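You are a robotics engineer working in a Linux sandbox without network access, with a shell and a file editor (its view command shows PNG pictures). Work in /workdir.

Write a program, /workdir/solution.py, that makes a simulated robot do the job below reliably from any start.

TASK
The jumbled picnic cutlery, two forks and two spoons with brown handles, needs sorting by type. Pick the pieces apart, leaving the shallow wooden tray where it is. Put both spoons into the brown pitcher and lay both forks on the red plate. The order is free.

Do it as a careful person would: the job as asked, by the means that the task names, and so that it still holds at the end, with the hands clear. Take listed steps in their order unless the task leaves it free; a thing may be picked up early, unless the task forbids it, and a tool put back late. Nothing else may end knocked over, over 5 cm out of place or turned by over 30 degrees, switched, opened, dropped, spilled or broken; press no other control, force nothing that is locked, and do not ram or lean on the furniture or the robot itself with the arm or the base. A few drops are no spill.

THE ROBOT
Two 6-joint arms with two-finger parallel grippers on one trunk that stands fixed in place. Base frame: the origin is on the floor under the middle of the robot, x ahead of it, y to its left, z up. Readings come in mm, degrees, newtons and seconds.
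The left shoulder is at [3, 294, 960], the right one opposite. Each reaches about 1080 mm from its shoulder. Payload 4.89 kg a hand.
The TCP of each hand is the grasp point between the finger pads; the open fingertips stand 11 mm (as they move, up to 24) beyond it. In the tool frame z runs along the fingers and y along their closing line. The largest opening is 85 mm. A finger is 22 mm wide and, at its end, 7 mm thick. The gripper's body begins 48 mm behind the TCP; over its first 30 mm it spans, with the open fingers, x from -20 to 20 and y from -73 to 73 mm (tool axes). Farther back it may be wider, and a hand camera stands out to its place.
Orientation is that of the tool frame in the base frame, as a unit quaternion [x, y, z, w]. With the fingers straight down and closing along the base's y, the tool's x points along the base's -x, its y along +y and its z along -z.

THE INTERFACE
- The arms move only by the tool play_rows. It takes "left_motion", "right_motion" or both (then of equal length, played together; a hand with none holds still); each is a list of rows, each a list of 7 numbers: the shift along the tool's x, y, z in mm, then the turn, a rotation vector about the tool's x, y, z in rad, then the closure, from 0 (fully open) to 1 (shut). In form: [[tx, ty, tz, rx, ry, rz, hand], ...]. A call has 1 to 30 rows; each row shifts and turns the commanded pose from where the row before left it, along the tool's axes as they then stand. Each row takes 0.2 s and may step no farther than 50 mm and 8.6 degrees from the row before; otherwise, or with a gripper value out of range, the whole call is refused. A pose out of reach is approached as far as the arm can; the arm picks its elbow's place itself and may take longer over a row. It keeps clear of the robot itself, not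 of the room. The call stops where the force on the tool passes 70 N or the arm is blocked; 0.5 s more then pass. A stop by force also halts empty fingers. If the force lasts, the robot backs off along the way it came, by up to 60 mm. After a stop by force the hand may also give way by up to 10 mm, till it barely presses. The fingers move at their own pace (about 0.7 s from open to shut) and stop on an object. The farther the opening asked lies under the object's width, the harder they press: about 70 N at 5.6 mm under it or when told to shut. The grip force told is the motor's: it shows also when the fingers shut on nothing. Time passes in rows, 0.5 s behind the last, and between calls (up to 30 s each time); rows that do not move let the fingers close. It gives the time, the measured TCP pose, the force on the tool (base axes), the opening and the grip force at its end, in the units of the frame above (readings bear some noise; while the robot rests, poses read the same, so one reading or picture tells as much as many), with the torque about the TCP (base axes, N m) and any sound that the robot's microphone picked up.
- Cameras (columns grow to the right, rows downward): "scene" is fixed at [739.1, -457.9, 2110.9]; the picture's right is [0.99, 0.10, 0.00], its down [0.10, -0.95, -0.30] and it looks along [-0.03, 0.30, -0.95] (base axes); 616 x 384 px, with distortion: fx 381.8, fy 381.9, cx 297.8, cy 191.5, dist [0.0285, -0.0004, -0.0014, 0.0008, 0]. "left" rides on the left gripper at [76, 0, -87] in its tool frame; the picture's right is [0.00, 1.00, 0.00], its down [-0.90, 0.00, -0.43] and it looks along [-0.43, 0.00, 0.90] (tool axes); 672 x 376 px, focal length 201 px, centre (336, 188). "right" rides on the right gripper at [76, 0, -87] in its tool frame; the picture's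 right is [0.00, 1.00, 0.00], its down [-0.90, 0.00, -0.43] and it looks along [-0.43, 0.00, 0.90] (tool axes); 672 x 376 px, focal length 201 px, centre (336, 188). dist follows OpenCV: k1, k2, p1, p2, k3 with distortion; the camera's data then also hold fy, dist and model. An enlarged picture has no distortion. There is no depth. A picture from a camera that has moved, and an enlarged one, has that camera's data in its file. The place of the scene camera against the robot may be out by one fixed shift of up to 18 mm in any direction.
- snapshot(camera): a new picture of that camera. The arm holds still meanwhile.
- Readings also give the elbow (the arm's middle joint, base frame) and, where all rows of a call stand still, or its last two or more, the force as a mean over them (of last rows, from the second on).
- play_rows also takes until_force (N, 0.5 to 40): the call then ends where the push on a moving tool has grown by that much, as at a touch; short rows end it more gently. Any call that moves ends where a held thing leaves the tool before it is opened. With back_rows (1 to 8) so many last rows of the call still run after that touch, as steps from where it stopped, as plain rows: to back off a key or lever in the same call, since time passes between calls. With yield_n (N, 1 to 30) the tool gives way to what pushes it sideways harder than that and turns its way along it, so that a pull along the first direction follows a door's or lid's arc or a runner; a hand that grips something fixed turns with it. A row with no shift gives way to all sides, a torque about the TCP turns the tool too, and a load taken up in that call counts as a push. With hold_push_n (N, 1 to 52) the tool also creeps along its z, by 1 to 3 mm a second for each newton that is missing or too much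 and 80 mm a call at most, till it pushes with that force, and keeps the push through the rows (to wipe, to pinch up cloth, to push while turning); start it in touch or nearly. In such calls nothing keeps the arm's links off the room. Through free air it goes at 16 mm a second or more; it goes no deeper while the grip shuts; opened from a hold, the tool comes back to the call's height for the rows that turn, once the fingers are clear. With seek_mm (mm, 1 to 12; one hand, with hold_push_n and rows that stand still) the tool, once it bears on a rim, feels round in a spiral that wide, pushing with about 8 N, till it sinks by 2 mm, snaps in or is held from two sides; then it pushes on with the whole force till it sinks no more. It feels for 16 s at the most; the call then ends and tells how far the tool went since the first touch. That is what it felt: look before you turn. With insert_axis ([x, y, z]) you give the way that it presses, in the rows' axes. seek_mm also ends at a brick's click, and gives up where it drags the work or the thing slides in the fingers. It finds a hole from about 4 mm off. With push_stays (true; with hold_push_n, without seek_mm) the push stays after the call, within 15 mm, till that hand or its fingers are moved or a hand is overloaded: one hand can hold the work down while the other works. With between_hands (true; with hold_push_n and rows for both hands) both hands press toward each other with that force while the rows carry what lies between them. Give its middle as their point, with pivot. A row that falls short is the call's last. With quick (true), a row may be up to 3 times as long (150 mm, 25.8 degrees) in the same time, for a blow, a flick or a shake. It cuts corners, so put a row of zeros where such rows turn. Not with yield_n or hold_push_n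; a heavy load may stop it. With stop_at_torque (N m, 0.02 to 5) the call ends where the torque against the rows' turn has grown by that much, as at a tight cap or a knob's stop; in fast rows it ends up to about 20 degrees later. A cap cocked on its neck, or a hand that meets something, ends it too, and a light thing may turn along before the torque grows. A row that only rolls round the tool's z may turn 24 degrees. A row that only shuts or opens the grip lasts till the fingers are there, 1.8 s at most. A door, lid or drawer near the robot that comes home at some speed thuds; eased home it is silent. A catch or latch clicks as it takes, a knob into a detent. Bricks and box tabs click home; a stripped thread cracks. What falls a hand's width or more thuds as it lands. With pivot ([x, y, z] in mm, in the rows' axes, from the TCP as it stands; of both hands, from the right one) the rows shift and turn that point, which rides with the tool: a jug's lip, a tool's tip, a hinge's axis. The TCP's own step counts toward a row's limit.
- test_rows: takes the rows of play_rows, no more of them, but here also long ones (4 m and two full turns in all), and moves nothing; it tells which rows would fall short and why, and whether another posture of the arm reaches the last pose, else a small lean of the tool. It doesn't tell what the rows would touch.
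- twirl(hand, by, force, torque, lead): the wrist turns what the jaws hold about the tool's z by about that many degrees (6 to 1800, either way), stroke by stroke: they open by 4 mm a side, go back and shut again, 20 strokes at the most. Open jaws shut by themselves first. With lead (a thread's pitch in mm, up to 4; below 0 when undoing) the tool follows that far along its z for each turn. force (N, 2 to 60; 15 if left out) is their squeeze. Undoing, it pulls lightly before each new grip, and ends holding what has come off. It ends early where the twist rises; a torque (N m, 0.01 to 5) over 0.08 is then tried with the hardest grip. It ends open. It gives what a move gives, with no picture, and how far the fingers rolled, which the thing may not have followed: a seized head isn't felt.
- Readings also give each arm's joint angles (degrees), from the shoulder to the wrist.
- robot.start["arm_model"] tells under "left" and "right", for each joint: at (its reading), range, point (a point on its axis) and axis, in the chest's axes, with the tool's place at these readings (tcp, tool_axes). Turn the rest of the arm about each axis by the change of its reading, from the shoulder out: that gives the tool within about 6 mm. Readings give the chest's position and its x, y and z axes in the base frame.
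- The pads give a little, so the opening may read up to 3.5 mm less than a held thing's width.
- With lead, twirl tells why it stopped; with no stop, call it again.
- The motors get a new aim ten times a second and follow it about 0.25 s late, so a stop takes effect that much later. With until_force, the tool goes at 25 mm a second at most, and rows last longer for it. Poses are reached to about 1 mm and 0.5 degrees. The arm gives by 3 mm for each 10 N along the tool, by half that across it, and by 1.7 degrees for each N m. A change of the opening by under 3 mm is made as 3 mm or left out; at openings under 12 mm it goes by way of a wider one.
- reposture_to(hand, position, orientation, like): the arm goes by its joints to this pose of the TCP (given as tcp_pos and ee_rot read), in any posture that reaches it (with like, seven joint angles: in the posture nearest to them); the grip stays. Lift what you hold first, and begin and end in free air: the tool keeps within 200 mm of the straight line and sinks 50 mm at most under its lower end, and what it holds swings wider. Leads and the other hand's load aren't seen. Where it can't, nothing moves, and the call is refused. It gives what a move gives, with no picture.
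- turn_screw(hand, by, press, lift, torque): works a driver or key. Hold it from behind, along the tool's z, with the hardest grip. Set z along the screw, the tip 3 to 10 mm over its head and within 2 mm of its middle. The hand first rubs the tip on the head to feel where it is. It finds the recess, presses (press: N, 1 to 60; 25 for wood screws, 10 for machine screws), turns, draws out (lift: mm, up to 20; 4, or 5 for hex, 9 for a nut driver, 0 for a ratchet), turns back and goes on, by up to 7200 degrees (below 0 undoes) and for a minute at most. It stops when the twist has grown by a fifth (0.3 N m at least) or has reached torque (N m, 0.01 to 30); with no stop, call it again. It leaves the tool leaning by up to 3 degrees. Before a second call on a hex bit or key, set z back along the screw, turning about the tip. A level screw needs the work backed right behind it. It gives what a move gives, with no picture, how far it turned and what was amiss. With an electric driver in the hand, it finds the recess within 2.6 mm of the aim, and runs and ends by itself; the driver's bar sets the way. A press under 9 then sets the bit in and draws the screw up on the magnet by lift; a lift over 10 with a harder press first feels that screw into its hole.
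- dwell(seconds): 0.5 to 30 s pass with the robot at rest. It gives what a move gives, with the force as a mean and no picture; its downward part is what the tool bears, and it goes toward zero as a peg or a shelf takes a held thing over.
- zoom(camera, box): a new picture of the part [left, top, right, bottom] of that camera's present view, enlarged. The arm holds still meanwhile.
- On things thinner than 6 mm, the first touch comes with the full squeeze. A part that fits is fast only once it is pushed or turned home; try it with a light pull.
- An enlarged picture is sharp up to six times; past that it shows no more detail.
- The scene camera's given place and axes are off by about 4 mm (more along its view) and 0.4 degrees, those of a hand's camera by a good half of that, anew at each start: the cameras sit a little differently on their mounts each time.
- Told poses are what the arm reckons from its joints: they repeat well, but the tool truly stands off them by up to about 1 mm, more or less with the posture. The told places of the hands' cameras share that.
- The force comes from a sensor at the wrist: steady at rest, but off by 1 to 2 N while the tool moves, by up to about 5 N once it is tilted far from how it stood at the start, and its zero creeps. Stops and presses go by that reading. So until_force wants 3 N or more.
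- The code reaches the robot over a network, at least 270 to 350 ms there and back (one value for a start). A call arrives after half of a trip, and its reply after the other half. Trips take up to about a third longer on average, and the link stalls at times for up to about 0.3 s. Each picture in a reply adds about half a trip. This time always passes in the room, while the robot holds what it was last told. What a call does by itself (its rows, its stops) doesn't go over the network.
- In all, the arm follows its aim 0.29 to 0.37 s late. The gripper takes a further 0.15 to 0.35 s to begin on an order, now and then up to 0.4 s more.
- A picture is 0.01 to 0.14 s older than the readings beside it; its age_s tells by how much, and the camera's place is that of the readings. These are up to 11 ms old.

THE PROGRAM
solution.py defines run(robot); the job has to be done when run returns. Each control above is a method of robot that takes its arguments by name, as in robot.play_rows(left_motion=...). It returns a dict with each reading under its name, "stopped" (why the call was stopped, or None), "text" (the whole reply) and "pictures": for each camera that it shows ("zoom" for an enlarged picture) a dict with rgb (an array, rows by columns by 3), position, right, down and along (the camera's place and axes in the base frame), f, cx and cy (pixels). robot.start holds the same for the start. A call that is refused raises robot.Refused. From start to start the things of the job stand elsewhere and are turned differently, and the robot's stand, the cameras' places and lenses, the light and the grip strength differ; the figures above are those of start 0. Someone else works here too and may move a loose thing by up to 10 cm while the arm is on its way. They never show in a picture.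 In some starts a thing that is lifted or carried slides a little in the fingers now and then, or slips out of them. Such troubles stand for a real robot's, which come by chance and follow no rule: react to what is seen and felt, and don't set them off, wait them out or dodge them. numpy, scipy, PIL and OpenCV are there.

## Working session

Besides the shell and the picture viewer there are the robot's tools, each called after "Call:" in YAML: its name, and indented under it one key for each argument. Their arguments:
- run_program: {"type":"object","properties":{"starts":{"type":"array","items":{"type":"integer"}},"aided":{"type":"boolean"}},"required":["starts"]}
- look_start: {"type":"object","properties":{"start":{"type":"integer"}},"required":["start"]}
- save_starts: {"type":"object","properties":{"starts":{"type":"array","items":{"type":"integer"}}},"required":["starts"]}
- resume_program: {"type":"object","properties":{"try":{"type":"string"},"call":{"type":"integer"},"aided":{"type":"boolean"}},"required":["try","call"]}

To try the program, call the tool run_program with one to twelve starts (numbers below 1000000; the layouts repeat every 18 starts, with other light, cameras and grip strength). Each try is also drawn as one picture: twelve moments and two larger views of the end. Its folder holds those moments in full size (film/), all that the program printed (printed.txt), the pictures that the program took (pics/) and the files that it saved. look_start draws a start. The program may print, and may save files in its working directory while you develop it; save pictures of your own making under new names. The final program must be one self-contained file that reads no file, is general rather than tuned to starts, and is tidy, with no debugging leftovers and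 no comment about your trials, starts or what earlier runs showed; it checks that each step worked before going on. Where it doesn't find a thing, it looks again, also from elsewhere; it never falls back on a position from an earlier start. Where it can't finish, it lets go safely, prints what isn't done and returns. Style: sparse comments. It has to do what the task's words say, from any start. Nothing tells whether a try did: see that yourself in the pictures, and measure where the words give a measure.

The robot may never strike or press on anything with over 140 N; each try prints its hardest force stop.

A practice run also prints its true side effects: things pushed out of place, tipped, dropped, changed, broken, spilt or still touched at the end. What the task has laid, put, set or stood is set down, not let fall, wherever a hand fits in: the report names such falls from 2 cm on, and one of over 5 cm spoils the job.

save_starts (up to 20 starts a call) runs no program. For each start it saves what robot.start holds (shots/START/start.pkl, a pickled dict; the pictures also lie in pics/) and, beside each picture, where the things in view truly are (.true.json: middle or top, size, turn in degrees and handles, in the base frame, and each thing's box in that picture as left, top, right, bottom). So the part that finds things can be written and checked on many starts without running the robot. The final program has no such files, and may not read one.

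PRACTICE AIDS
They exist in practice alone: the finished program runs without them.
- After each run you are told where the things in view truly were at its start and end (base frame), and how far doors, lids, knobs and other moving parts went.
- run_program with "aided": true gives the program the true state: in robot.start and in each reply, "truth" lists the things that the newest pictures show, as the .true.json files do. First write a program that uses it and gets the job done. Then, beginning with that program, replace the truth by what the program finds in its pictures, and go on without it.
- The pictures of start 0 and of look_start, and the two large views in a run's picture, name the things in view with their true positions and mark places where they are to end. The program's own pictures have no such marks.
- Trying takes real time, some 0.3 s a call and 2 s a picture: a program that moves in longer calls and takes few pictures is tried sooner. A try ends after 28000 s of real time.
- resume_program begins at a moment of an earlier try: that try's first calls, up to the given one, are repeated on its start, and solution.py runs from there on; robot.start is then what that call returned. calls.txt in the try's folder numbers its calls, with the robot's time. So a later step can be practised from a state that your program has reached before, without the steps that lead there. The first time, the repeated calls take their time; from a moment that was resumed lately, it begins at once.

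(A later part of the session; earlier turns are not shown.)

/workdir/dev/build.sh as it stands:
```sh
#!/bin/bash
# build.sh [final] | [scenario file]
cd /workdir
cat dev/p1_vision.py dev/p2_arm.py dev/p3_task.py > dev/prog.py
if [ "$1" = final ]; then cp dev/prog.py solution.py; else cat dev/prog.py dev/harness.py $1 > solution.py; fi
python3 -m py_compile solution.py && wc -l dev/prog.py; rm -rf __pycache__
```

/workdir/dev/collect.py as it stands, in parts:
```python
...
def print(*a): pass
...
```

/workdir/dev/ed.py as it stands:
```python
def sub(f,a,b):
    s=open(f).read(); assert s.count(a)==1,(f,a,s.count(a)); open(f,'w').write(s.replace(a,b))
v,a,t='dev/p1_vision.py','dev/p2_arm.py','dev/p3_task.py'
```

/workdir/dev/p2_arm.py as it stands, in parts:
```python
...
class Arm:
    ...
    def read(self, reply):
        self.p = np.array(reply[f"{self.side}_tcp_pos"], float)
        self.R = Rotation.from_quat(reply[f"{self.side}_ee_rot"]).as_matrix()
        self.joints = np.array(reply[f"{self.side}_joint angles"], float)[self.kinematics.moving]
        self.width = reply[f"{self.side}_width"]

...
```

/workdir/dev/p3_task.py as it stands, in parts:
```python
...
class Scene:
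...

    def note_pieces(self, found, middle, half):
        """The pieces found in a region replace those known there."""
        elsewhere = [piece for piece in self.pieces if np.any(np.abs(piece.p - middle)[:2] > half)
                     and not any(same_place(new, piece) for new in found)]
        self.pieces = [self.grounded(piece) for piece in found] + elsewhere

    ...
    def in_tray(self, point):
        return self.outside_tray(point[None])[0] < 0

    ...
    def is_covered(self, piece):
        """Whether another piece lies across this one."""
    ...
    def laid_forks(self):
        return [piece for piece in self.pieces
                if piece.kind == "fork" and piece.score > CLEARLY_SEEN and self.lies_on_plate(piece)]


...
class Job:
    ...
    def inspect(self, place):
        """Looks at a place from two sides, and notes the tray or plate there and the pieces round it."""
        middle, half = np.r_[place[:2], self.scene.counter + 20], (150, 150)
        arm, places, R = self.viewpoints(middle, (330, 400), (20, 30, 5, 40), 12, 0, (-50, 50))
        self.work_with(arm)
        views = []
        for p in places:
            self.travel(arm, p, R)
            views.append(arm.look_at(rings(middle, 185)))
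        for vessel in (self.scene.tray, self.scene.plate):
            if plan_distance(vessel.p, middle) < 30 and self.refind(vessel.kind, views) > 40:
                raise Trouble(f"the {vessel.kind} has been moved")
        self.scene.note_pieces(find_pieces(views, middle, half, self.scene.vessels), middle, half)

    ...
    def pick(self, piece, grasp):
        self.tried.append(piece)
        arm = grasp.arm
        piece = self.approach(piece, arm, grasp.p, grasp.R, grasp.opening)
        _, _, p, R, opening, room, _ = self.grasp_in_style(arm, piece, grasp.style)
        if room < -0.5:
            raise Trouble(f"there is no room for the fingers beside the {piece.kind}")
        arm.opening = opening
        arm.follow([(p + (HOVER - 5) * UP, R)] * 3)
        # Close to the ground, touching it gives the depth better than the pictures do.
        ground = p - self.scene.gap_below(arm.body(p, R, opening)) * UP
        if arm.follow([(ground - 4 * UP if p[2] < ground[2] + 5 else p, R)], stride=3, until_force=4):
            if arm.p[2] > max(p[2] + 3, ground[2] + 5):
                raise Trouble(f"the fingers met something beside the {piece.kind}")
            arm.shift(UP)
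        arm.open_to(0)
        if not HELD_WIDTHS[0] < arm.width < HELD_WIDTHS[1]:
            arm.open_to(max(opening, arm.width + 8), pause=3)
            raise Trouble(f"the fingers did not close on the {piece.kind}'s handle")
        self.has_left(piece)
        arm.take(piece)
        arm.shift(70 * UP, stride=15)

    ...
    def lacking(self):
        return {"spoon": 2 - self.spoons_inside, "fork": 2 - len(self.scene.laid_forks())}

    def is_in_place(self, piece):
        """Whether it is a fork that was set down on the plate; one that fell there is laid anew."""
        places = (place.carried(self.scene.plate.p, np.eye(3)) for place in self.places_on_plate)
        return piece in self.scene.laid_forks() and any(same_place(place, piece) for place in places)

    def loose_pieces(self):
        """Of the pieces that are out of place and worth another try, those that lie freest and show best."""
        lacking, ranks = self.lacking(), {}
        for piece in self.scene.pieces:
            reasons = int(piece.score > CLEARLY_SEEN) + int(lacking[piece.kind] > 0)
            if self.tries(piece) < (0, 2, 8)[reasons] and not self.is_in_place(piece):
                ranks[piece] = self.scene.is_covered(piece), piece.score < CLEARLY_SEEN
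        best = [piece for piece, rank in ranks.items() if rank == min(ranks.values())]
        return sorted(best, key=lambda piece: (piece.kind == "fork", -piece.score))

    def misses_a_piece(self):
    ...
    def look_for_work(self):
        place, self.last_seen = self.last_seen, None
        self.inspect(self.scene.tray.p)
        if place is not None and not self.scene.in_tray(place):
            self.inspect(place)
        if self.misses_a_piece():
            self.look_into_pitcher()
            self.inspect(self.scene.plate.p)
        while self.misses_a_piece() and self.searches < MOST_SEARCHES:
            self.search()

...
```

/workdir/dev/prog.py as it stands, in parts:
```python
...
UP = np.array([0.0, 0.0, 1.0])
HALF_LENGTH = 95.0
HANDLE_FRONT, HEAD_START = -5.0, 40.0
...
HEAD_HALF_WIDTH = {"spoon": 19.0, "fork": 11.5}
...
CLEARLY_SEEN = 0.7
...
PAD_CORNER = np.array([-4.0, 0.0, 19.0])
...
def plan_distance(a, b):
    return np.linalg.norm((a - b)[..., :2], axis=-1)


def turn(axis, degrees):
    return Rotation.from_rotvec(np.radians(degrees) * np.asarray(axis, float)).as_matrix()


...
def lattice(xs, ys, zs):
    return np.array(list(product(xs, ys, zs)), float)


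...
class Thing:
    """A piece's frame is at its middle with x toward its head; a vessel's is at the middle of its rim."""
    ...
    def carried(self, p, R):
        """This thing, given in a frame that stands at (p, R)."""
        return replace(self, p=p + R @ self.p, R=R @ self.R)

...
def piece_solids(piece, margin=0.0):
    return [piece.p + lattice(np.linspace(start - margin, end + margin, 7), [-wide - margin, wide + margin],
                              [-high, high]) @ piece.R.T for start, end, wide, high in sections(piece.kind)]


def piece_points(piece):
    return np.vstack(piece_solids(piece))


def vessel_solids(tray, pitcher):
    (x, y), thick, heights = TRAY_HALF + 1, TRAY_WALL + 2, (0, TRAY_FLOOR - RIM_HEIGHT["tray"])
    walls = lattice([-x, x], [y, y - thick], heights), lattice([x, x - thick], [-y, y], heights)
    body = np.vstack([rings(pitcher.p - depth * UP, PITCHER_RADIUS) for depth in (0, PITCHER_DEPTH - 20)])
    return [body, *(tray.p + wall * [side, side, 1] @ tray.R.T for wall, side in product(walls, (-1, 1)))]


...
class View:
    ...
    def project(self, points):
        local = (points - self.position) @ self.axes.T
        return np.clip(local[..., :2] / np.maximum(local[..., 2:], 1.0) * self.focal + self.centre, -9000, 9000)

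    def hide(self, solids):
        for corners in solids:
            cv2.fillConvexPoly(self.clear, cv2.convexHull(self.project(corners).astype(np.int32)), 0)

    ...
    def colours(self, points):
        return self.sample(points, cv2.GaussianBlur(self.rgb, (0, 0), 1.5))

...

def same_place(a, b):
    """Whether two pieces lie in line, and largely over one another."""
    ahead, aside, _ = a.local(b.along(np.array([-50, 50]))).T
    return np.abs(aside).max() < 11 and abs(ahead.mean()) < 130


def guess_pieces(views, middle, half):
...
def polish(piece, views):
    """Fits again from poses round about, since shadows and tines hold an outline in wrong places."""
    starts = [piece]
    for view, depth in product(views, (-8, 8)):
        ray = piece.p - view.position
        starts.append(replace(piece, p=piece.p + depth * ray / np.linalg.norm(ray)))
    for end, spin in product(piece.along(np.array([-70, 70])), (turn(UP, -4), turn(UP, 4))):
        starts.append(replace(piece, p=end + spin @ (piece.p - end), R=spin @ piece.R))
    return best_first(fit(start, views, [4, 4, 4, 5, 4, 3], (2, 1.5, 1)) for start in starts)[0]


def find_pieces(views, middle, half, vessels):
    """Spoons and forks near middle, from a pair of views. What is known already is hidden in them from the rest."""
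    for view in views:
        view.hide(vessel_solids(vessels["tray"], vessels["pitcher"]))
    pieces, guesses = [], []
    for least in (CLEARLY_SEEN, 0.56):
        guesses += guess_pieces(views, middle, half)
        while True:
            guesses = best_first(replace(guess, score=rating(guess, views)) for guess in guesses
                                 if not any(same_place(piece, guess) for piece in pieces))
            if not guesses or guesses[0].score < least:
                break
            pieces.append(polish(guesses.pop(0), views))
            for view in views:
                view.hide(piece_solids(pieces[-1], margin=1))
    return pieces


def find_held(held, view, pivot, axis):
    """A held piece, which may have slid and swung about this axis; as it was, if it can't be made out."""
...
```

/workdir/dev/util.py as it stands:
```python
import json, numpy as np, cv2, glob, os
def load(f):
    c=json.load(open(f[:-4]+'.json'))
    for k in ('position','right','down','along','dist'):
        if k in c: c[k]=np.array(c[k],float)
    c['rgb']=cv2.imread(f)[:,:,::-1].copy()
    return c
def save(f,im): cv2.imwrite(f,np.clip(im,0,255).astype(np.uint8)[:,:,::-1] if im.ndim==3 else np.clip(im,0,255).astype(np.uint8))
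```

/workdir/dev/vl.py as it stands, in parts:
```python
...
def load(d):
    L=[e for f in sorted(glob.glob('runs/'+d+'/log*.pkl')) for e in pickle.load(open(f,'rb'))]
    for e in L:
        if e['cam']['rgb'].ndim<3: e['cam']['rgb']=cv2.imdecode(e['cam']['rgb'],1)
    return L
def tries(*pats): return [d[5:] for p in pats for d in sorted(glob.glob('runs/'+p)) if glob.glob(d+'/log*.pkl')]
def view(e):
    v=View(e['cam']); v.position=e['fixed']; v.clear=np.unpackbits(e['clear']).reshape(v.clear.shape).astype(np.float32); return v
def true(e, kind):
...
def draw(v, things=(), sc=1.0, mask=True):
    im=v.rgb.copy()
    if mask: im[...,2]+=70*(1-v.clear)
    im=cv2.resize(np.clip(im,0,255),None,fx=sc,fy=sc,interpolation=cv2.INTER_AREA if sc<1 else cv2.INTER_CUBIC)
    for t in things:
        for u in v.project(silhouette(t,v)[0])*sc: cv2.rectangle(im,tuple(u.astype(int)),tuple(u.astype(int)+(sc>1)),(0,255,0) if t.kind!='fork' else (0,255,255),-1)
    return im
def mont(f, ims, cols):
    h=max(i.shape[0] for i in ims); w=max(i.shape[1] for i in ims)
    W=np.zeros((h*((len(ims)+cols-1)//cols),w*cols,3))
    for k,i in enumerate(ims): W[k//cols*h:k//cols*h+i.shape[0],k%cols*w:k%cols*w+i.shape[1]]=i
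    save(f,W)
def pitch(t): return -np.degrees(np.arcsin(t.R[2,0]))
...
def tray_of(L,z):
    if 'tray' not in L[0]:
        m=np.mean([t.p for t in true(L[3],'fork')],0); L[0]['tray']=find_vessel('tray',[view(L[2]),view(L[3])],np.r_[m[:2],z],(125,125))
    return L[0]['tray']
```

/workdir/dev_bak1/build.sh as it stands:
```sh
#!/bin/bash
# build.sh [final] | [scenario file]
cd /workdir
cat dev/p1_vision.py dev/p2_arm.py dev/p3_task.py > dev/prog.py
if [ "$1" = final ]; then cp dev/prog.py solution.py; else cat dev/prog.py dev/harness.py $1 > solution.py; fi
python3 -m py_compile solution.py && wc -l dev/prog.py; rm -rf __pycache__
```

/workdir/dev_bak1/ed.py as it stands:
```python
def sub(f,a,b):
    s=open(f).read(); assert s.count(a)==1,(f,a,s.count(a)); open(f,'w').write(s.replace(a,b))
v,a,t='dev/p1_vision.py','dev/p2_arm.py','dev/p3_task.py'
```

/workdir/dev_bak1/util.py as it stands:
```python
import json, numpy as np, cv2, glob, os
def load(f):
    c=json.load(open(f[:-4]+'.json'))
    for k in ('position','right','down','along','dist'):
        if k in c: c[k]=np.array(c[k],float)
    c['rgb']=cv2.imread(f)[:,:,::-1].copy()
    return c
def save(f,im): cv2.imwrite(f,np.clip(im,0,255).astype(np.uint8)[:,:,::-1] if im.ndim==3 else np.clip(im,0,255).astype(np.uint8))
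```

View /workdir/dev/x.png

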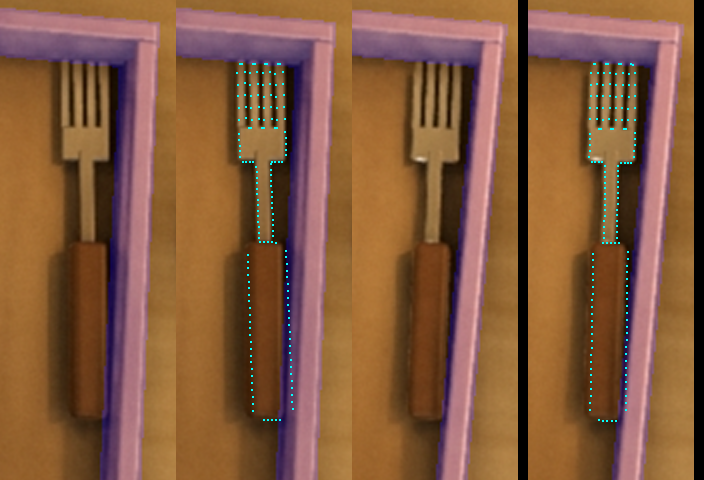

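```bash
cd /workdir && cat dev/t35.py; cp dev/prog.py dev/prog_015.py
```

```text
exec(open('dev/vl.py').read())
# find_pieces on logged inspect pairs
for d in tries(*sys.argv[1:]):
    L=load(d); i=0
    while i<len(L)-1:
        if L[i]['tag']=='inspect' and L[i+1]['tag']=='inspect':
            e=L[i+1]; vs=[view(L[i]),view(e)]
            z=[t['foot_top_z'][0] for x in L for t in x['truth'] or [] if 'plate' in t['name']][0]
            v=vs[0]; c=[]
            for v in vs:
                ray=np.r_[(v.size/2-v.centre)/v.focal,1]@v.axes; c.append(v.position+ray*(z+20-v.position[2])/ray[2])
            m=np.mean(c,0); T=[t for k in('spoon','fork') for t in true(e,k) if plan_distance(t.p,m)<170 and t.p[2]<z+45]
            F=find_pieces(vs,m,(150,150),dict(tray=tray_of(L,z),pitcher=true(L[0],'pitcher')[0])); out=[]
            for f in F:
                t=min(T or [None],key=lambda t:np.linalg.norm(t.p-f.p)+30*(t.kind!=f.kind) if t else 0)
                ok=t and t.kind==f.kind and np.linalg.norm(t.p-f.p)<6.5 and abs(wrapped(t.heading-f.heading))<4
                if ok: T.remove(t)
                out.append('%s%.2f%s'%(f.kind[0] if ok else 'GHOST-'+f.kind[0],f.score,'(%+.0f)'%(f.p-t.p)[2] if t and abs(f.p-t.p)[2]>3 else ''))
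            print(d,i,*out,*['MISS-'+t.kind for t in T]); i+=2
        else: i+=1
```

```bash
cd /workdir && sed "s#exec(open('dev/vl.py').read())#exec(open('dev/vl.py').read().replace('from prog import','from prog_015 import'))#" dev/t35.py > dev/t35b.py && python3 - <<'E'
exec(open('dev/ed.py').read())
sub(v,'''    starts = [piece]
''','''    starts = [piece, *(Thing(kind, piece.p, turn(UP, piece.heading)) for kind in HEAD_HALF_WIDTH)]
''')
E
dev/build.sh; export OMP_NUM_THREADS=1; (timeout 570 python3 dev/t35.py '012*' '010_start[679]' > /tmp/a.txt 2>&1 & timeout 570 python3 dev/t35b.py '012*' '010_start[679]' > /tmp/b.txt 2>&1; wait); for f in /tmp/a.txt /tmp/b.txt; do echo $(wc -l < $f) ghosts $(grep -o GHOST $f | wc -l) strong $(grep -oE 'GHOST-.0.[789]' $f | wc -l) miss $(grep -o MISS $f | wc -l) zoff $(grep -o '(' $f | wc -l); done; grep -E 'GHOST|MISS' /tmp/a.txt | head -40
```

```text
1331 dev/prog.py
86 ghosts 13 strong 4 miss 4 zoff 36
86 ghosts 13 strong 4 miss 4 zoff 36
012_start0 24 GHOST-f0.87(-7) f0.84(-5) MISS-fork
012_start12 2 s0.91 s0.89 f0.95 f0.89 GHOST-s0.62
012_start12 44 GHOST-s0.61
012_start15 42 f0.91 f0.88 GHOST-s0.59
012_start2 13 s0.86(-4) f0.90 GHOST-f0.82(-6) MISS-fork
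012_start2 24 f0.86(-4) GHOST-f0.82(-6) MISS-fork
012_start6 13 GHOST-f0.80(-9) s0.77(-4) f0.88 MISS-fork
012_start7 32 f0.90 GHOST-s0.60
012_start7 42 f0.92 f0.92 GHOST-s0.60
012_start8 32 f0.94 GHOST-s0.60 GHOST-s0.67
012_start8 42 f0.94 f0.92 GHOST-s0.62 GHOST-s0.66
```

```bash
cd /workdir && grep -h 'find_pieces' runs/01[245]*/out.txt | grep -oE '(spoon|fork)\[[^]]*\] h[-0-9.]* p[-0-9.]* r[-0-9]* s0\.(5|6)[0-9]' | awk '{print $NF}' | sort | uniq -c | tr '\n' ' '; cat > dev/t42.py <<'E'
exec(open('dev/vl.py').read())
ims=[]
for d,i in (('012_start8',42),('012_start7',42),('012_start12',44)):
    L=load(d); e=L[i+1]; vs=[view(L[i]),view(e)]
    z=[t['foot_top_z'][0] for x in L for t in x['truth'] or [] if 'plate' in t['name']][0]
    c=[]
    for v in vs:
        ray=np.r_[(v.size/2-v.centre)/v.focal,1]@v.axes; c.append(v.position+ray*(z+20-v.position[2])/ray[2])
    F=find_pieces(vs,np.mean(c,0),(150,150),dict(tray=tray_of(L,z),pitcher=true(L[0],'pitcher')[0]))
    for f in F: print(d,f.kind,f.p,round(f.score,2))
    ims.append(draw(vs[0],F,0.7,mask=False))
mont('dev/x.png',ims,3)
E
python3 dev/t42.py
```

```text
      1 s0.56       4 s0.58       5 s0.59       5 s0.60       3 s0.61       2 s0.62       1 s0.63       1 s0.65       2 s0.66       3 s0.68       6 s0.69 012_start8 fork [ 788.84 -293.3   912.53] 0.94
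012_start8 fork [ 798.   -247.22  913.13] 0.92
012_start8 spoon [ 653.75 -254.7   904.91] 0.62
012_start8 spoon [ 664.46 -275.08  914.29] 0.66
012_start7 fork [ 800.9  -242.94  912.23] 0.92
012_start7 fork [ 791.77 -286.45  910.8 ] 0.92
012_start7 spoon [ 660.88 -305.22  893.01] 0.6
012_start12 spoon [632.2   65.76 908.03] 0.61
```

View /workdir/dev/x.png

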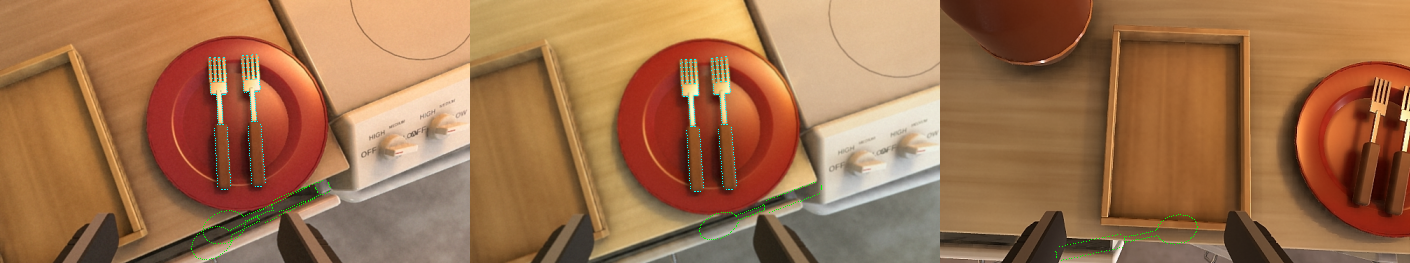

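```bash
cd /workdir && cat > dev/t43.py <<'E'
exec(open('dev/vl.py').read())
pat=re.compile(r'(spoon|fork)\[([^]]*)\] h([-0-9.]*) p([-0-9.]*) r([-0-9]*) s([0-9.]+)(?: err\[([^]]*)\])?')
rows=[]
for d in tries('010*','011*','012*','013*','014*','015*'):
    L=load(d); last=0
    for line in open('runs/'+d+'/out.txt'):
        if '# pic' in line: last=int(line.split()[2])
        if '= find_pieces' in line:
            vs=[view(L[last-1]),view(L[last])]
            for m in pat.finditer(line):
                pc=Thing(m[1],np.array(m[2].split(),float),turn(UP,float(m[3]))@turn([0,1,0],float(m[4])),float(m[6]))
                err=np.linalg.norm(np.array(m[7].split(),float)[:2]) if m[7] else -1
                pts=pc.p+lattice(np.linspace(-88,-12,12),[-4,0,4],[4])@pc.R.T
                cs=[]
                for v in vs:
                    c,s=v.colours(pts[None]); cs.append(c[s])
                rows.append((d,last,pc.kind,pc.score,err,pc.p,np.vstack(cs)))
pickle.dump(rows,open('dev/cols.pkl','wb'))
E
python3 dev/t43.py; cat > dev/t44.py <<'E'
import pickle,numpy as np
np.set_printoptions(suppress=True,precision=2,linewidth=200)
rows=pickle.load(open('dev/cols.pkl','rb')); real=[]
for d,i,k,s,err,p,c in rows:
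    if len(c)==0: print('none',d,i,k,s,err); continue
    c=c+1; rg=c[:,0]/c[:,1]; rb=c[:,0]/c[:,2]
    share=np.mean((rg>1.3)&(rg<2.8)&(rb>1.8)&(c[:,0]>35))
    f=np.array([len(c),np.median(c[:,0]),np.median(rg),np.median(rb),share, np.std(np.log(c[:,1]+10))])
    if 0<=err<7 or (d[:3]=='015' and s>.72): real.append(f); 
    else: print(d,i,k,s,round(err),p.round(),f)
print(len(real)); print(np.percentile(real,[0,1,5,50,95,99,100],axis=0))
E
python3 dev/t44.py
```

```text
010_start13 3 fork 0.64 7 [850.  58. 914.] [72.   98.02  1.83  3.24  0.99  0.21]
010_start13 28 fork 0.57 9 [ 921. -262.  918.] [ 72.   103.64   3.22   4.89   0.25   0.25]
010_start13 38 fork 0.57 10 [ 919. -261.  924.] [ 72.   104.92   3.26   4.85   0.25   0.23]
010_start14 43 fork 0.62 10 [ 859. -209.  904.] [ 72.   101.82   2.42   4.     0.86   0.18]
012_start10 37 fork 0.6 209 [1055. -150.  897.] [ 72.   190.55   1.65   3.14   1.     0.06]
012_start10 47 fork 0.65 176 [1057. -149.  894.] [ 72.   191.82   1.65   3.12   1.     0.05]
012_start7 33 spoon 0.6 625 [ 661. -306.  892.] [71.   79.02  1.06  1.26  0.    0.26]
012_start7 43 spoon 0.6 625 [ 660. -306.  887.] [71.   79.46  1.07  1.26  0.    0.23]
012_start8 33 spoon 0.61 581 [ 667. -272.  917.] [71.   62.58  1.18  1.47  0.08  0.36]
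012_start8 43 spoon 0.63 572 [ 654. -254.  906.] [69.   43.45  1.18  1.43  0.    0.26]
013_start0 8 spoon 0.62 170 [662. -20. 921.] [31.   58.61  1.11  1.18  0.    0.3 ]
013_start0 53 spoon 0.64 251 [633.   1. 904.] [36.   57.39  1.1   1.12  0.    0.26]
013_start0 123 spoon 0.56 537 [ 618. -394.  890.] [ 36.   156.86   1.15   1.2    0.     0.25]
013_start0 157 spoon 0.6 486 [ 868. -406.  912.] [ 72.   100.44   2.9    3.09   0.39   0.46]
013_start0 161 spoon 0.6 261 [634. -29. 933.] [ 36.   174.83   1.05   1.     0.     0.53]
013_start1 19 spoon 0.58 12 [984. 165. 912.] [ 48.   102.12   1.38   3.     0.69   0.2 ]
013_start1 41 spoon 0.56 13 [983. 165. 913.] [ 48.   101.13   1.39   2.97   0.69   0.18]
013_start1 53 spoon 0.57 468 [ 635. -129.  894.] [ 36.   140.94   1.01   1.08   0.     0.27]
013_start1 57 spoon 0.64 421 [648. 552. 902.] [ 15.   138.61   1.08   1.24   0.     0.13]
013_start1 59 spoon 0.65 402 [ 894. -217.  905.] [ 72.   104.04   1.79   3.29   1.     0.27]
013_start1 79 spoon 0.57 14 [982. 165. 914.] [ 48.   104.87   1.36   3.02   0.67   0.2 ]
013_start1 83 spoon 0.59 18 [980. 162. 918.] [46.   95.83  1.37  3.14  0.72  0.2 ]
013_start1 86 spoon 0.59 18 [979. 162. 920.] [45.   95.29  1.4   3.09  0.71  0.17]
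013_start1 93 spoon 0.74 13 [985. 162. 916.] [26.   97.54  1.73  2.88  1.    0.07]
013_start1 103 spoon 0.73 398 [ 881. -209.  920.] [ 72.   102.86   1.86   3.59   0.97   0.31]
013_start1 113 fork 0.67 14 [ 906. -203.  905.] [72.   86.17  2.01  3.83  0.68  0.36]
013_start1 115 spoon 0.78 8 [986. 169. 913.] [ 72.   100.15   1.67   2.76   0.99   0.1 ]
013_start1 136 spoon 0.68 396 [ 894. -210.  896.] [72.   82.38  2.42  4.38  0.81  0.6 ]
013_start1 142 spoon 0.59 420 [644. 543. 900.] [ 30.   177.66   1.08   1.23   0.     0.05]
013_start1 191 spoon 0.57 538 [ 640. -233.  894.] [ 36.   163.63   1.12   1.79   0.     0.23]
013_start1 193 spoon 0.62 466 [ 635. -126.  900.] [ 36.   142.81   1.01   1.08   0.     0.27]
013_start1 201 fork 0.71 18 [ 882. -186.  935.] [ 72.   115.54   2.36   4.21   0.5    0.48]
013_start1 230 spoon 0.59 19 [978. 162. 920.] [ 46.   100.7    1.37   3.     0.67   0.18]
013_start1 256 spoon 0.61 399 [638. 490. 928.] [ 26.   168.53   1.07   1.21   0.     0.01]
013_start1 275 spoon 0.6 19 [978. 161. 920.] [ 45.   102.72   1.34   3.04   0.6    0.22]
013_start1 295 spoon 0.59 419 [644. 541. 902.] [ 30.   179.88   1.08   1.23   0.     0.07]
013_start1 295 fork 0.61 715 [647. 505. 902.] [36.   36.85  1.05  1.22  0.    0.23]
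013_start2 54 fork 0.75 8 [ 905. -249.  904.] [ 72.   194.38   1.75   3.     1.     0.08]
013_start2 64 fork 0.58 20 [ 883. -266.  922.] [ 72.   147.7    2.1    3.23   0.83   0.59]
013_start2 85 spoon 0.57 305 [534. 129. 875.] [36.   38.31  1.02  1.29  0.    0.1 ]
013_start2 87 fork 0.6 624 [532. 261. 878.] [36.   62.24  0.96  1.07  0.    0.27]
013_start2 97 fork 0.73 7 [ 897. -286.  906.] [ 72.   174.66   1.85   3.33   1.     0.13]
013_start2 133 spoon 0.6 9 [809. 282. 886.] [72.   88.99  1.56  2.31  1.    0.04]
013_start2 172 fork 0.58 182 [1072. -184.  894.] [ 72.   245.66   1.47   2.51   0.93   0.08]
013_start2 193 fork 0.56 508 [536. 112. 893.] [36.   40.86  1.02  1.29  0.    0.12]
013_start2 195 fork 0.65 671 [531. 317. 882.] [36.   44.25  1.01  1.2   0.    0.2 ]
013_start2 203 spoon 0.58 11 [810. 284. 882.] [72.   97.35  1.55  2.31  1.    0.07]
013_start2 228 fork 0.58 578 [562. 225. 892.] [ 22.   197.03   1.     1.07   0.     0.2 ]
013_start2 230 spoon 0.68 279 [543. 384. 883.] [ 13.   132.97   1.06   1.13   0.     0.28]
013_start3 27 spoon 0.73 378 [ 783. -108.  904.] [72.   90.29  1.8   3.66  1.    0.24]
013_start3 37 spoon 0.78 379 [ 782. -108.  906.] [72.   89.75  1.84  3.72  1.    0.21]
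013_start6 12 fork 0.65 8 [ 754. -102.  911.] [72.   81.42  1.54  2.49  1.    0.19]
013_start7 35 spoon 0.59 631 [ 660. -309.  886.] [72.   80.85  1.07  1.27  0.    0.23]
013_start7 47 spoon 0.57 629 [ 660. -306.  888.] [72.   77.52  1.07  1.27  0.    0.25]
014_start1 59 spoon 0.59 450 [ 635. -125.  902.] [ 36.   135.5    1.01   1.08   0.     0.27]
014_start1 61 fork 0.58 323 [641.  35. 931.] [ 18.   145.94   1.     1.06   0.     0.07]
014_start1 102 spoon 0.62 409 [639. 505. 919.] [ 24.   187.91   1.07   1.21   0.     0.01]
014_start1 116 spoon 0.74 7 [990. 140. 924.] [ 72.   112.59   1.68   2.8    0.96   0.15]
014_start1 118 spoon 0.59 108 [1098.  288.  891.] [72.   98.96  1.91  5.29  1.    0.2 ]
014_start1 148 spoon 0.61 102 [1089.  272.  899.] [72.   96.11  1.93  5.78  1.    0.24]
014_start1 163 spoon 0.59 451 [ 638. -131.  895.] [ 36.   141.86   1.01   1.07   0.     0.23]
014_start1 167 spoon 0.58 380 [648. 461. 901.] [36.   47.88  1.02  1.15  0.    0.27]
014_start1 179 fork 0.56 262 [1135. -106.  906.] [ 72.   200.52   1.52   3.72   0.99   0.09]
014_start1 191 fork 0.6 261 [1135. -111.  904.] [ 72.   182.87   1.52   3.91   1.     0.05]
014_start2 61 fork 0.73 9 [ 908. -249.  900.] [ 72.   151.48   1.86   3.35   0.99   0.32]
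014_start2 85 fork 0.68 678 [531. 324. 878.] [36.   39.9   1.    1.2   0.    0.17]
014_start2 109 spoon 0.62 399 [ 572. -142.  880.] [  6.   191.4    0.98   1.06   0.     0.21]
014_start7 39 spoon 0.59 629 [ 660. -306.  885.] [71.   80.06  1.06  1.27  0.    0.27]
014_start7 51 spoon 0.58 627 [ 661. -304.  894.] [72.   74.41  1.07  1.27  0.    0.27]
015_start26 26 spoon 0.6 -1 [ 656. -256.  918.] [68.   49.47  1.18  1.52  0.    0.28]
015_start26 26 spoon 0.58 -1 [ 647. -295.  910.] [ 62.   228.76   1.19   1.45   0.02   0.28]
015_start26 36 spoon 0.59 -1 [ 655. -256.  914.] [66.   49.16  1.18  1.5   0.    0.27]
015_start26 36 spoon 0.66 -1 [ 665. -276.  922.] [70.   64.66  1.17  1.5   0.11  0.36]
015_start26 42 spoon 0.7 -1 [818. -39. 908.] [ 72.   120.86   1.7    3.11   1.     0.08]
015_start26 46 spoon 0.7 -1 [814. -38. 908.] [ 72.   116.54   1.7    3.1    1.     0.1 ]
944
[[ 27.    64.4    1.39   2.28   0.67   0.02]
 [ 72.    68.41   1.49   2.35   0.96   0.02]
 [ 72.    75.78   1.54   2.48   1.     0.03]
 [ 72.   112.79   1.74   3.11   1.     0.08]
 [ 72.   174.93   1.89   4.1    1.     0.18]
 [ 72.   186.15   2.01   4.47   1.     0.21]
 [ 72.   199.06   2.48   5.02   1.     0.37]]
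```

```bash
cd /workdir && python3 - <<'E'
exec(open('dev/ed.py').read())
sub(v,'''def same_place(a, b):''','''def has_brown_handle(piece, views):
    spots = piece.p + lattice(np.linspace(7 - HALF_LENGTH, HANDLE_FRONT - 7, 12), [-4, 0, 4], [4]) @ piece.R.T
    red, green, blue = np.vstack([rgb[seen] for rgb, seen in (view.colours(spots[None]) for view in views)]).T
    return ((red > 1.25 * green) & (red > 1.7 * blue) & (red > 30)).sum() > 0.45 * len(red)


def same_place(a, b):''')
sub(v,"        guesses += guess_pieces(views, middle, half)\n","        guesses += [guess for guess in guess_pieces(views, middle, half) if has_brown_handle(guess, views)]\n")
sub(t,'''        lacking, ranks = self.lacking(), {}
        for piece in self.scene.pieces:
            reasons = int(piece.score > CLEARLY_SEEN) + int(lacking[piece.kind] > 0)
            if self.tries(piece) < (0, 2, 8)[reasons] and not self.is_in_place(piece):
                ranks[piece] = self.scene.is_covered(piece), piece.score < CLEARLY_SEEN
''','''        lacking, ranks = self.lacking(), {}
        for piece in self.scene.pieces:
            clear, wanted = piece.score > CLEARLY_SEEN, lacking[piece.kind] > 0
            astray = not (self.scene.in_tray(piece.p) or piece in self.scene.laid_forks())
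            most_tries = 8 if clear and wanted else 2 if (clear or wanted) and not astray else 0
            if self.tries(piece) < most_tries and not self.is_in_place(piece):
                ranks[piece] = self.scene.is_covered(piece), astray, not clear
''')
sub(t,"if arm.p[2] > max(p[2] + 3, ground[2] + 5):","if arm.p[2] > max(p[2] + 3, ground[2] + 5) + min(self.setbacks, 3):")
E
dev/build.sh; export OMP_NUM_THREADS=1; (timeout 570 python3 dev/t35.py '012*' '010_start[679]' > /tmp/a.txt 2>&1 & timeout 570 python3 dev/t35.py '013_start[3456]' '014_start[02345]' > /tmp/b.txt 2>&1; wait); for f in /tmp/a.txt /tmp/b.txt; do echo $(wc -l < $f) ghosts $(grep -o GHOST $f | wc -l) strong $(grep -oE 'GHOST-.0.[789]' $f | wc -l) miss $(grep -o MISS $f | wc -l) zoff $(grep -o '(' $f | wc -l); grep -E 'GHOST|MISS|Error' $f | head -30; done
```

```text
1339 dev/prog.py
86 ghosts 4 strong 4 miss 4 zoff 36
012_start0 24 GHOST-f0.87(-7) f0.84(-5) MISS-fork
012_start2 13 s0.86(-4) f0.90 GHOST-f0.82(-6) MISS-fork
012_start2 24 f0.86(-4) GHOST-f0.82(-6) MISS-fork
012_start6 13 GHOST-f0.80(-9) s0.77(-4) f0.88 MISS-fork
98 ghosts 10 strong 8 miss 9 zoff 52
013_start6 11 f0.87 s0.76 f0.78(-4) s0.72 GHOST-s0.79
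013_start6 15 f0.84 s0.78 s0.80(-3) f0.76(-5) GHOST-s0.66
014_start0 2 s0.89 s0.74 GHOST-f0.79(-11) GHOST-s0.64 MISS-fork MISS-fork
014_start0 9 s0.77(+4) f0.84 f0.67(+3) MISS-spoon
014_start0 20 f0.82 s0.75(-4) GHOST-f0.83(-7) MISS-fork
014_start3 28 GHOST-f0.87 f0.83(+3) MISS-fork
014_start3 38 GHOST-f0.88 MISS-fork
014_start3 46 f0.95 GHOST-f0.92 MISS-fork
014_start5 2 s0.94 s0.76 f0.90 GHOST-s0.70 MISS-fork
014_start5 43 GHOST-f0.89(-7) MISS-fork
```

```bash
cd /workdir && grep -m1 find_pieces runs/014_start5/out.txt; grep -A2 -E '# pic (29|39|47) ' runs/014_start3/out.txt | grep find_pieces;  grep -A2 -E '# pic (12|16) ' runs/013_start6/out.txt | grep find_pieces; cat > dev/t42.py <<'E'
exec(open('dev/vl.py').read())
ims=[]
for d,i in (('014_start5',2),('014_start0',2),('013_start6',11),('014_start0',9)):
    L=load(d); e=L[i+1]; vs=[view(L[i]),view(e)]
    z=[t['foot_top_z'][0] for x in L for t in x['truth'] or [] if 'plate' in t['name']][0]
    c=[]
    for v in vs:
        ray=np.r_[(v.size/2-v.centre)/v.focal,1]@v.axes; c.append(v.position+ray*(z+20-v.position[2])/ray[2])
    F=find_pieces(vs,np.mean(c,0),(150,150),dict(tray=tray_of(L,z),pitcher=true(L[0],'pitcher')[0]))
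    for f in F: print(d,f.kind,f.p,round(f.heading),round(pitch(f)),round(f.score,2))
    print([(t['name'],t['centre'],t['yaw']) for t in e['truth'] if t['name'] in ('spoon','fork')])
    u=vs[0].project(np.vstack([piece_points(f) for f in F])); lo=np.maximum(u.min(0)-20,0).astype(int)*2; hi=(u.max(0)+20).astype(int)*2
    ims.append(draw(vs[0],F,2,mask=False)[lo[1]:hi[1],lo[0]:hi[0]])
mont('dev/x.png',ims,2)
E
python3 dev/t42.py
```

```text
  = find_pieces [spoon[787.1 -81.3 910.4] h24.7 p3.3 r4 s0.94 err[ 0.  1. -1.]; spoon[788.5 -11.3 908.5] h23.3 p3.3 r1 s0.74 err[ 1.  2. -3.]; fork[787.5 -11.  898.9] h-1.0 p-0.5 r-1 s0.90 err[ 0.  1. -1.]; fork[787.3 -80.3 896.1] h0.8 p0.8 r-1 s0.71 err[ 1.  2. -4.]]
  = find_pieces [fork[786.5 -13.4 909.6] h13.5 p-1.2 r7 s0.87 err[-0.  1.  1.]; fork[750.7  -1.7 910.4] h8.8 p0.5 r-2 s0.83 err[-2.  1.  3.]]
  = find_pieces [fork[791.5 -32.6 907. ] h4.2 p-2.2 r-1 s0.88 err[-0. -1. -0.]]
  = find_pieces [fork[ 846.1 -287.2  913.1] h-13.9 p-0.6 r-5 s0.95 err[0. 1. 0.]; fork[ 855.5 -244.5  913.1] h-14.2 p-0.9 r3 s0.92 err[-1.  1.  1.]]
  = find_pieces [fork[ 756.7 -109.7  907.7] h3.2 p0.5 r-2 s0.87 err[-0. -1. -1.]; spoon[749.1 -54.8 914.2] h26.2 p-1.2 r-1 s0.76 err[0. 0. 1.]; fork[759.  -35.7 900.1] h-5.5 p-1.1 r-22 s0.78 err[ 1.  1. -9.]; spoon[ 754.9 -135.3  910.8] h-1.5 p0.1 r9 s0.73 err[-0. -0. -1.]; fork[ 754.2 -102.1  910.6] h-0.7 p-3.3 r-6 s0.65 err[-3.  7.  2.]]
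  = find_pieces [fork[ 756.5 -109.2  908.1] h2.9 p0.3 r-2 s0.84 err[-1. -0. -1.]; spoon[738.4 -49.6 910.2] h25.4 p-3.5 r1 s0.78 err[ 0.  0. -3.]; spoon[ 755.  -135.2  910.7] h-1.5 p0.2 r9 s0.80 err[ 0. -0. -1.]; fork[751.  -32.7 903.9] h-5.6 p1.9 r-16 s0.76 err[ 0.  1. -5.]]
014_start5 spoon [787.09 -81.33 910.43] 25 3 0.94
014_start5 spoon [788.55 -11.37 908.36] 23 3 0.76
014_start5 fork [787.53 -10.98 898.79] -1 -1 0.9
014_start5 spoon [786.44 -75.65 898.37] 4 1 0.7
[('spoon', [788.0, -13.0, 911.0], 24.0), ('spoon', [787.0, -82.0, 911.0], 24.0), ('fork', [787.0, -12.0, 900.0], -1.0), ('fork', [786.0, -82.0, 900.0], -1.0)]
014_start0 spoon [ 820.23 -136.93  916.87] 22 3 0.89
014_start0 spoon [824.63 -66.38 915.54] 21 4 0.74
014_start0 fork [825.06 -64.51 896.87] -6 -8 0.79
014_start0 spoon [ 818.29 -129.67  908.22] 2 0 0.64
[('spoon', [824.0, -67.0, 918.0], 21.0), ('spoon', [820.0, -136.0, 918.0], 22.0), ('fork', [824.0, -66.0, 908.0], -3.0), ('fork', [820.0, -136.0, 908.0], -3.0)]
013_start6 fork [ 757.08 -109.43  906.52] 3 0 0.87
013_start6 spoon [749.71 -54.54 911.34] 26 -3 0.76
013_start6 fork [758.4  -35.66 904.99] -5 -1 0.78
013_start6 spoon [ 754.99 -135.29  910.73] -2 0 0.72
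013_start6 spoon [ 754.6  -102.03  904.17] -2 -2 0.79
[('spoon', [749.0, -55.0, 913.0], 25.0), ('spoon', [755.0, -135.0, 912.0], -2.0), ('fork', [758.0, -37.0, 909.0], -4.0), ('fork', [757.0, -109.0, 909.0], 2.0)]
014_start0 spoon [739.73  -9.87 928.31] 104 -6 0.77
014_start0 fork [824.76 -67.28 905.68] -4 0 0.84
014_start0 fork [ 818.95 -134.85  911.18] -4 1 0.67
[('spoon', [741.0, -9.0, 924.0], 103.0), ('spoon', [820.0, -136.0, 918.0], 22.0), ('fork', [825.0, -66.0, 908.0], -3.0), ('fork', [820.0, -136.0, 908.0], -3.0)]
```

View /workdir/dev/x.png

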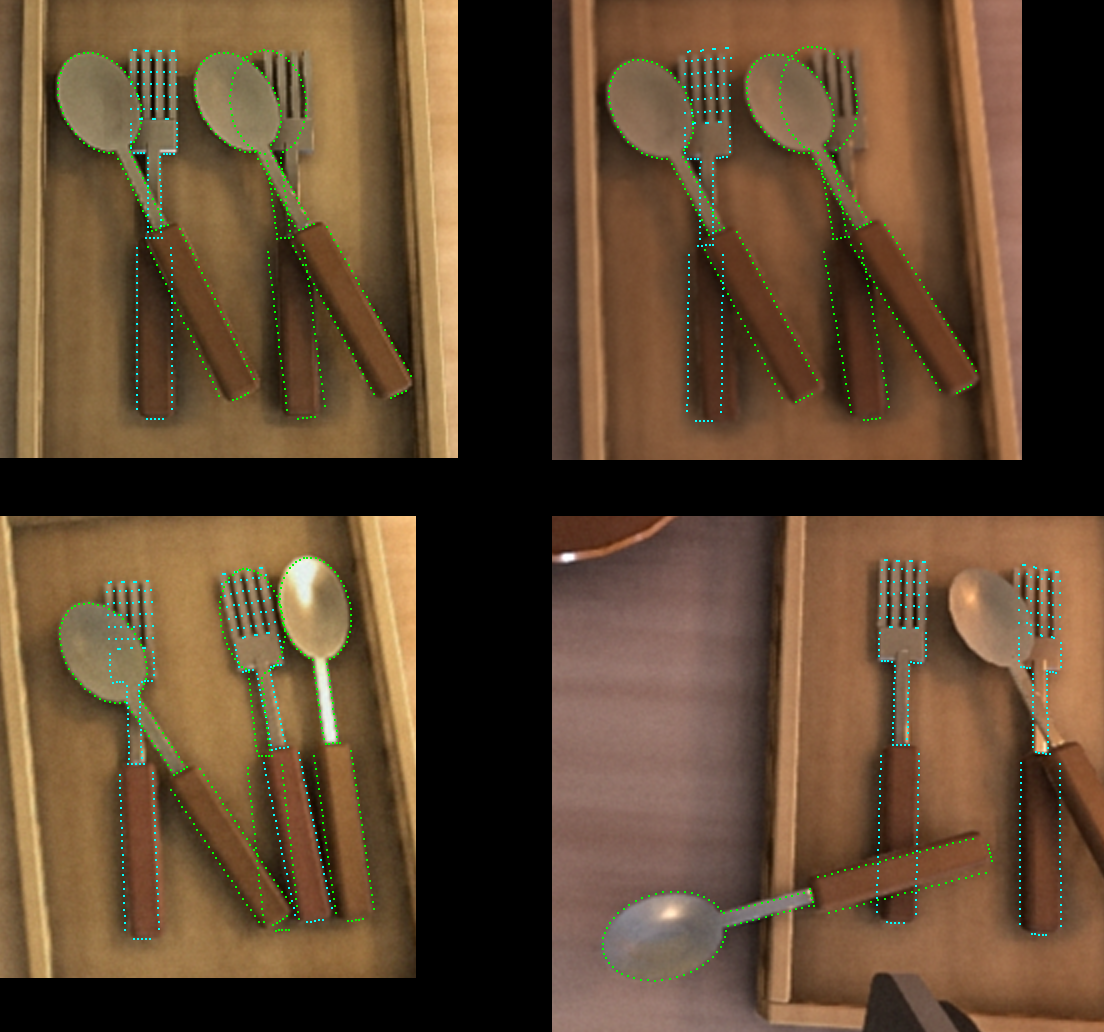

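```bash
cd /workdir && python3 - <<'E'
exec(open('dev/ed.py').read())
sub(v,'''    """Fits again from poses round about, since shadows and tines hold an outline in wrong places."""
    starts = [piece, *(Thing(kind, piece.p, turn(UP, piece.heading)) for kind in HEAD_HALF_WIDTH)]
''','''    """Fits again from poses round about: shadows hold an outline in wrong places, and tines may pass for a bowl."""
    starts = [piece, Thing("fork", piece.p, turn(UP, piece.heading))]
''')
sub(v,'''            pieces.append(polish(guesses.pop(0), views))
            for view in views:
                view.hide(piece_solids(pieces[-1], margin=1))
''','''            found = polish(guesses.pop(0), views)
            if not any(same_place(piece, found) for piece in pieces):
                pieces.append(found)
                for view in views:
                    view.hide(piece_solids(found, margin=1))
''')
sub(t,'''        self.inspect(self.scene.tray.p)
        if place is not None and not self.scene.in_tray(place):
            self.inspect(place)
''','''        if place is not None and not self.scene.in_tray(place):
            self.inspect(place)
        self.inspect(self.scene.tray.p)
''')
sub(t,'''    def note_pieces(self, found, middle, half):
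        """The pieces found in a region replace those known there."""
        elsewhere = [piece for piece in self.pieces if np.any(np.abs(piece.p - middle)[:2] > half)
''','''    def note_pieces(self, found, middle, radius):
        """The pieces found in a region replace those known there."""
        elsewhere = [piece for piece in self.pieces if plan_distance(piece.p, middle) > radius
''')
sub(t,"        middle, half = np.r_[place[:2], self.scene.counter + 20], (150, 150)\n","        middle = np.r_[place[:2], self.scene.counter + 20]\n")
sub(t,"find_pieces(views, middle, half, self.scene.vessels), middle, half)","find_pieces(views, middle, (150, 150), self.scene.vessels), middle, 130)")
E
dev/build.sh; export OMP_NUM_THREADS=1; (timeout 570 python3 dev/t35.py '012*' '010_start[679]' > /tmp/a.txt 2>&1 & timeout 570 python3 dev/t35.py '013_start[3456]' '014_start[02345]' > /tmp/b.txt 2>&1; wait); for f in /tmp/a.txt /tmp/b.txt; do echo $(wc -l < $f) ghosts $(grep -o GHOST $f | wc -l) strong $(grep -oE 'GHOST-.0.[789]' $f | wc -l) miss $(grep -o MISS $f | wc -l) zoff $(grep -o '(' $f | wc -l); grep -E 'GHOST|MISS|Error' $f | head -30; done
python3 - <<'E'
exec(open('dev/vl.py').read())
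L=load('015_start19'); vs=[view(L[38]),view(L[39])]
tray=Thing('tray',np.array([824.1,72.7,926.4]),turn(UP,-1.1)); pit=Thing('pitcher',np.array([990,293,1085.]),np.eye(3))
for v in vs: v.hide(vessel_solids(tray,pit))
print(polish(Thing('spoon',np.array([858.4,-3.2,915.8]),turn(UP,3)@turn([0,1,0],3.4)@turn([1,0,0],25)),vs))
L=load('014_start3'); print([t for t in L[29]['truth'] if t['name']=='fork'])
E
```

```text
1341 dev/prog.py
86 ghosts 4 strong 4 miss 4 zoff 36
012_start0 24 GHOST-f0.87(-7) f0.84(-5) MISS-fork
012_start2 13 s0.86(-4) f0.90 GHOST-f0.82(-6) MISS-fork
012_start2 24 f0.86(-4) GHOST-f0.82(-6) MISS-fork
012_start6 13 GHOST-f0.80(-9) s0.77(-4) f0.88 MISS-fork
98 ghosts 10 strong 9 miss 10 zoff 53
013_start6 11 f0.87 s0.75 GHOST-f0.78(-9) s0.72 GHOST-s0.79(-5) MISS-fork
014_start0 2 s0.89 s0.74 GHOST-f0.79(-11) GHOST-s0.63 MISS-fork MISS-fork
014_start0 9 s0.77(+4) f0.84 f0.67(+3) MISS-spoon
014_start0 20 f0.82 s0.75(-4) GHOST-f0.83(-7) MISS-fork
014_start3 28 GHOST-f0.87 f0.83(+3) MISS-fork
014_start3 38 GHOST-f0.88 MISS-fork
014_start3 46 f0.95 GHOST-f0.92 MISS-fork
014_start5 2 s0.94 s0.76 f0.90 GHOST-s0.70 MISS-fork
014_start5 43 GHOST-f0.89(-7) MISS-fork
Thing(kind='fork', p=array([859.26,  -3.39, 915.14]), R=array([[ 1.  , -0.06,  0.02],
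       [ 0.06,  1.  ,  0.01],
       [-0.02, -0.01,  1.  ]]), score=0.9136352634546187)
[{'name': 'fork', 'centre': [787.0, -14.0, 909.0], 'size': [190.0, 24.0, 11.0], 'yaw': 14.0, 'tilt': 169, 'foot_top_z': [901.0, 917.0]}, {'name': 'fork', 'centre': [753.0, -3.0, 907.0], 'size': [190.0, 24.0, 11.0], 'yaw': 10.0, 'tilt': 1, 'foot_top_z': [901.0, 913.0]}]
```

```bash
cd /workdir && cat > dev/t45.py <<'E'
exec(open('dev/vl.py').read())
for d in tries(*sys.argv[1:]):
    L=load(d); last=0; out=[]
    for line in open('runs/'+d+'/out.txt'):
        if '# pic' in line: last=int(line.split()[2])
        if '= check_load' in line:
            e=L[last]; v=view(e); k,p,R=e['load']; r=[]
            for kind in (k,'spoon' if k=='fork' else 'fork'):
                h=Thing(kind,p,R).carried(e['p'],e['R'])
                r.append(find_held(h,v,e['p']+e['R']@PAD_CORNER,e['R'][:,1]).score)
            out.append('%s%.0f/%.0f%s'%(k[0],100*r[0],100*r[1],'!!' if r[1]>r[0] else ''))
    print(d,*out,flush=True)
E
export OMP_NUM_THREADS=1; (timeout 570 python3 dev/t45.py '012*' '014_start0' > /tmp/a.txt 2>&1 & timeout 570 python3 dev/t45.py '015*' '014_start3' > /tmp/b.txt 2>&1; wait); cat /tmp/a.txt /tmp/b.txt
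```

```text
012_start0 s0/0 s102/0 s95/0 s99/0 f80/0 f84/0 f80/0 f84/0
012_start1 s98/0 s100/0 s100/0 s100/0 f85/0 f87/0 f81/0 f87/0
012_start10 s95/0 s96/0 s97/0 s89/0 f84/0 f87/0 f85/0 f87/0
012_start12 s91/0 s102/0 s96/0 s101/0 f87/0 f88/0 f86/0 f88/0
012_start15 s97/0 s102/0 s98/0 s101/0 f86/0 f87/0 f84/0 f86/0
012_start2 s96/0 s96/0 s95/0 s98/0 f85/0 f86/0 f83/0 f86/0
012_start3 s97/0 s97/0 s98/0 s101/0 f80/0 f86/0 f83/0 f86/0
012_start5 s92/0 s94/0 s91/0 s98/0 f85/0 f87/0 f85/0 f87/0
012_start6 s95/0 s93/0 s93/0 s90/0 f83/0 f88/0 f84/0 f87/0
012_start7 s94/0 s102/0 s97/0 s100/0 f80/0 f87/0 f81/0 f86/0
012_start8 s95/0 s100/0 s97/0 s101/0 f84/0 f86/0 f86/0 f87/0
012_start9 s96/0 s100/0 s95/0 s92/0 f85/0 f86/0 f83/0 f86/0
014_start0 s95/0 s0/0 s102/0 f80/0 f84/0 s80/0 s80/0 s80/0 s0/0 s81/0 s82/0 s82/0 s83/0 s80/0 s85/0 s85/0 s81/0 s85/0 s86/0 s81/0 s81/0 s82/0 s83/0 s78/0 s79/0 s80/0 s80/0 s81/0 s82/0
015_start18 s96/0 s101/0 s98/0 s101/0 f85/0 f85/0 f85/0 f86/0
015_start19 s97/0 s102/0 s99/0 s102/0 f85/0 f84/0 f84/0 f84/0
015_start20 s92/0 s101/0 s94/0 s101/0 f84/0 f85/0 f84/0 f85/0
015_start21 s95/0 s96/0 s94/0 s98/0 f84/0 f84/0 f82/0 f85/0
015_start22 s96/0 s101/0 s95/0 s100/0 f86/0 f85/0 f87/0 f85/0
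015_start23 s94/0 s101/0 s94/0 s102/0 f84/0 f87/0 f82/0 f87/0
015_start26 s94/0 s93/0 f85/0 f86/0 f86/0 f85/0 s90/0 s92/0
015_start29 s96/0 s96/0 s100/0 s100/0 f85/0 f86/0 f84/0 f86/0
015_start31 s93/0 s94/0 s97/0 s101/0 f85/0 f87/0 f84/0 f87/0
015_start32 s90/0 s100/0 s97/0 s97/0 f87/0 f86/0 f85/0 f86/0
015_start34 s92/0 s100/0 s96/0 s100/0 f93/0 f93/0 f85/0 f87/0
015_start35 s95/0 s102/0 s95/0 s102/0 f83/0 f85/0 f82/0 f86/0
014_start3 s96/0 s100/0 s97/0 s96/0 f83/0 f100/0 f100/0 f85/0 f87/0
```

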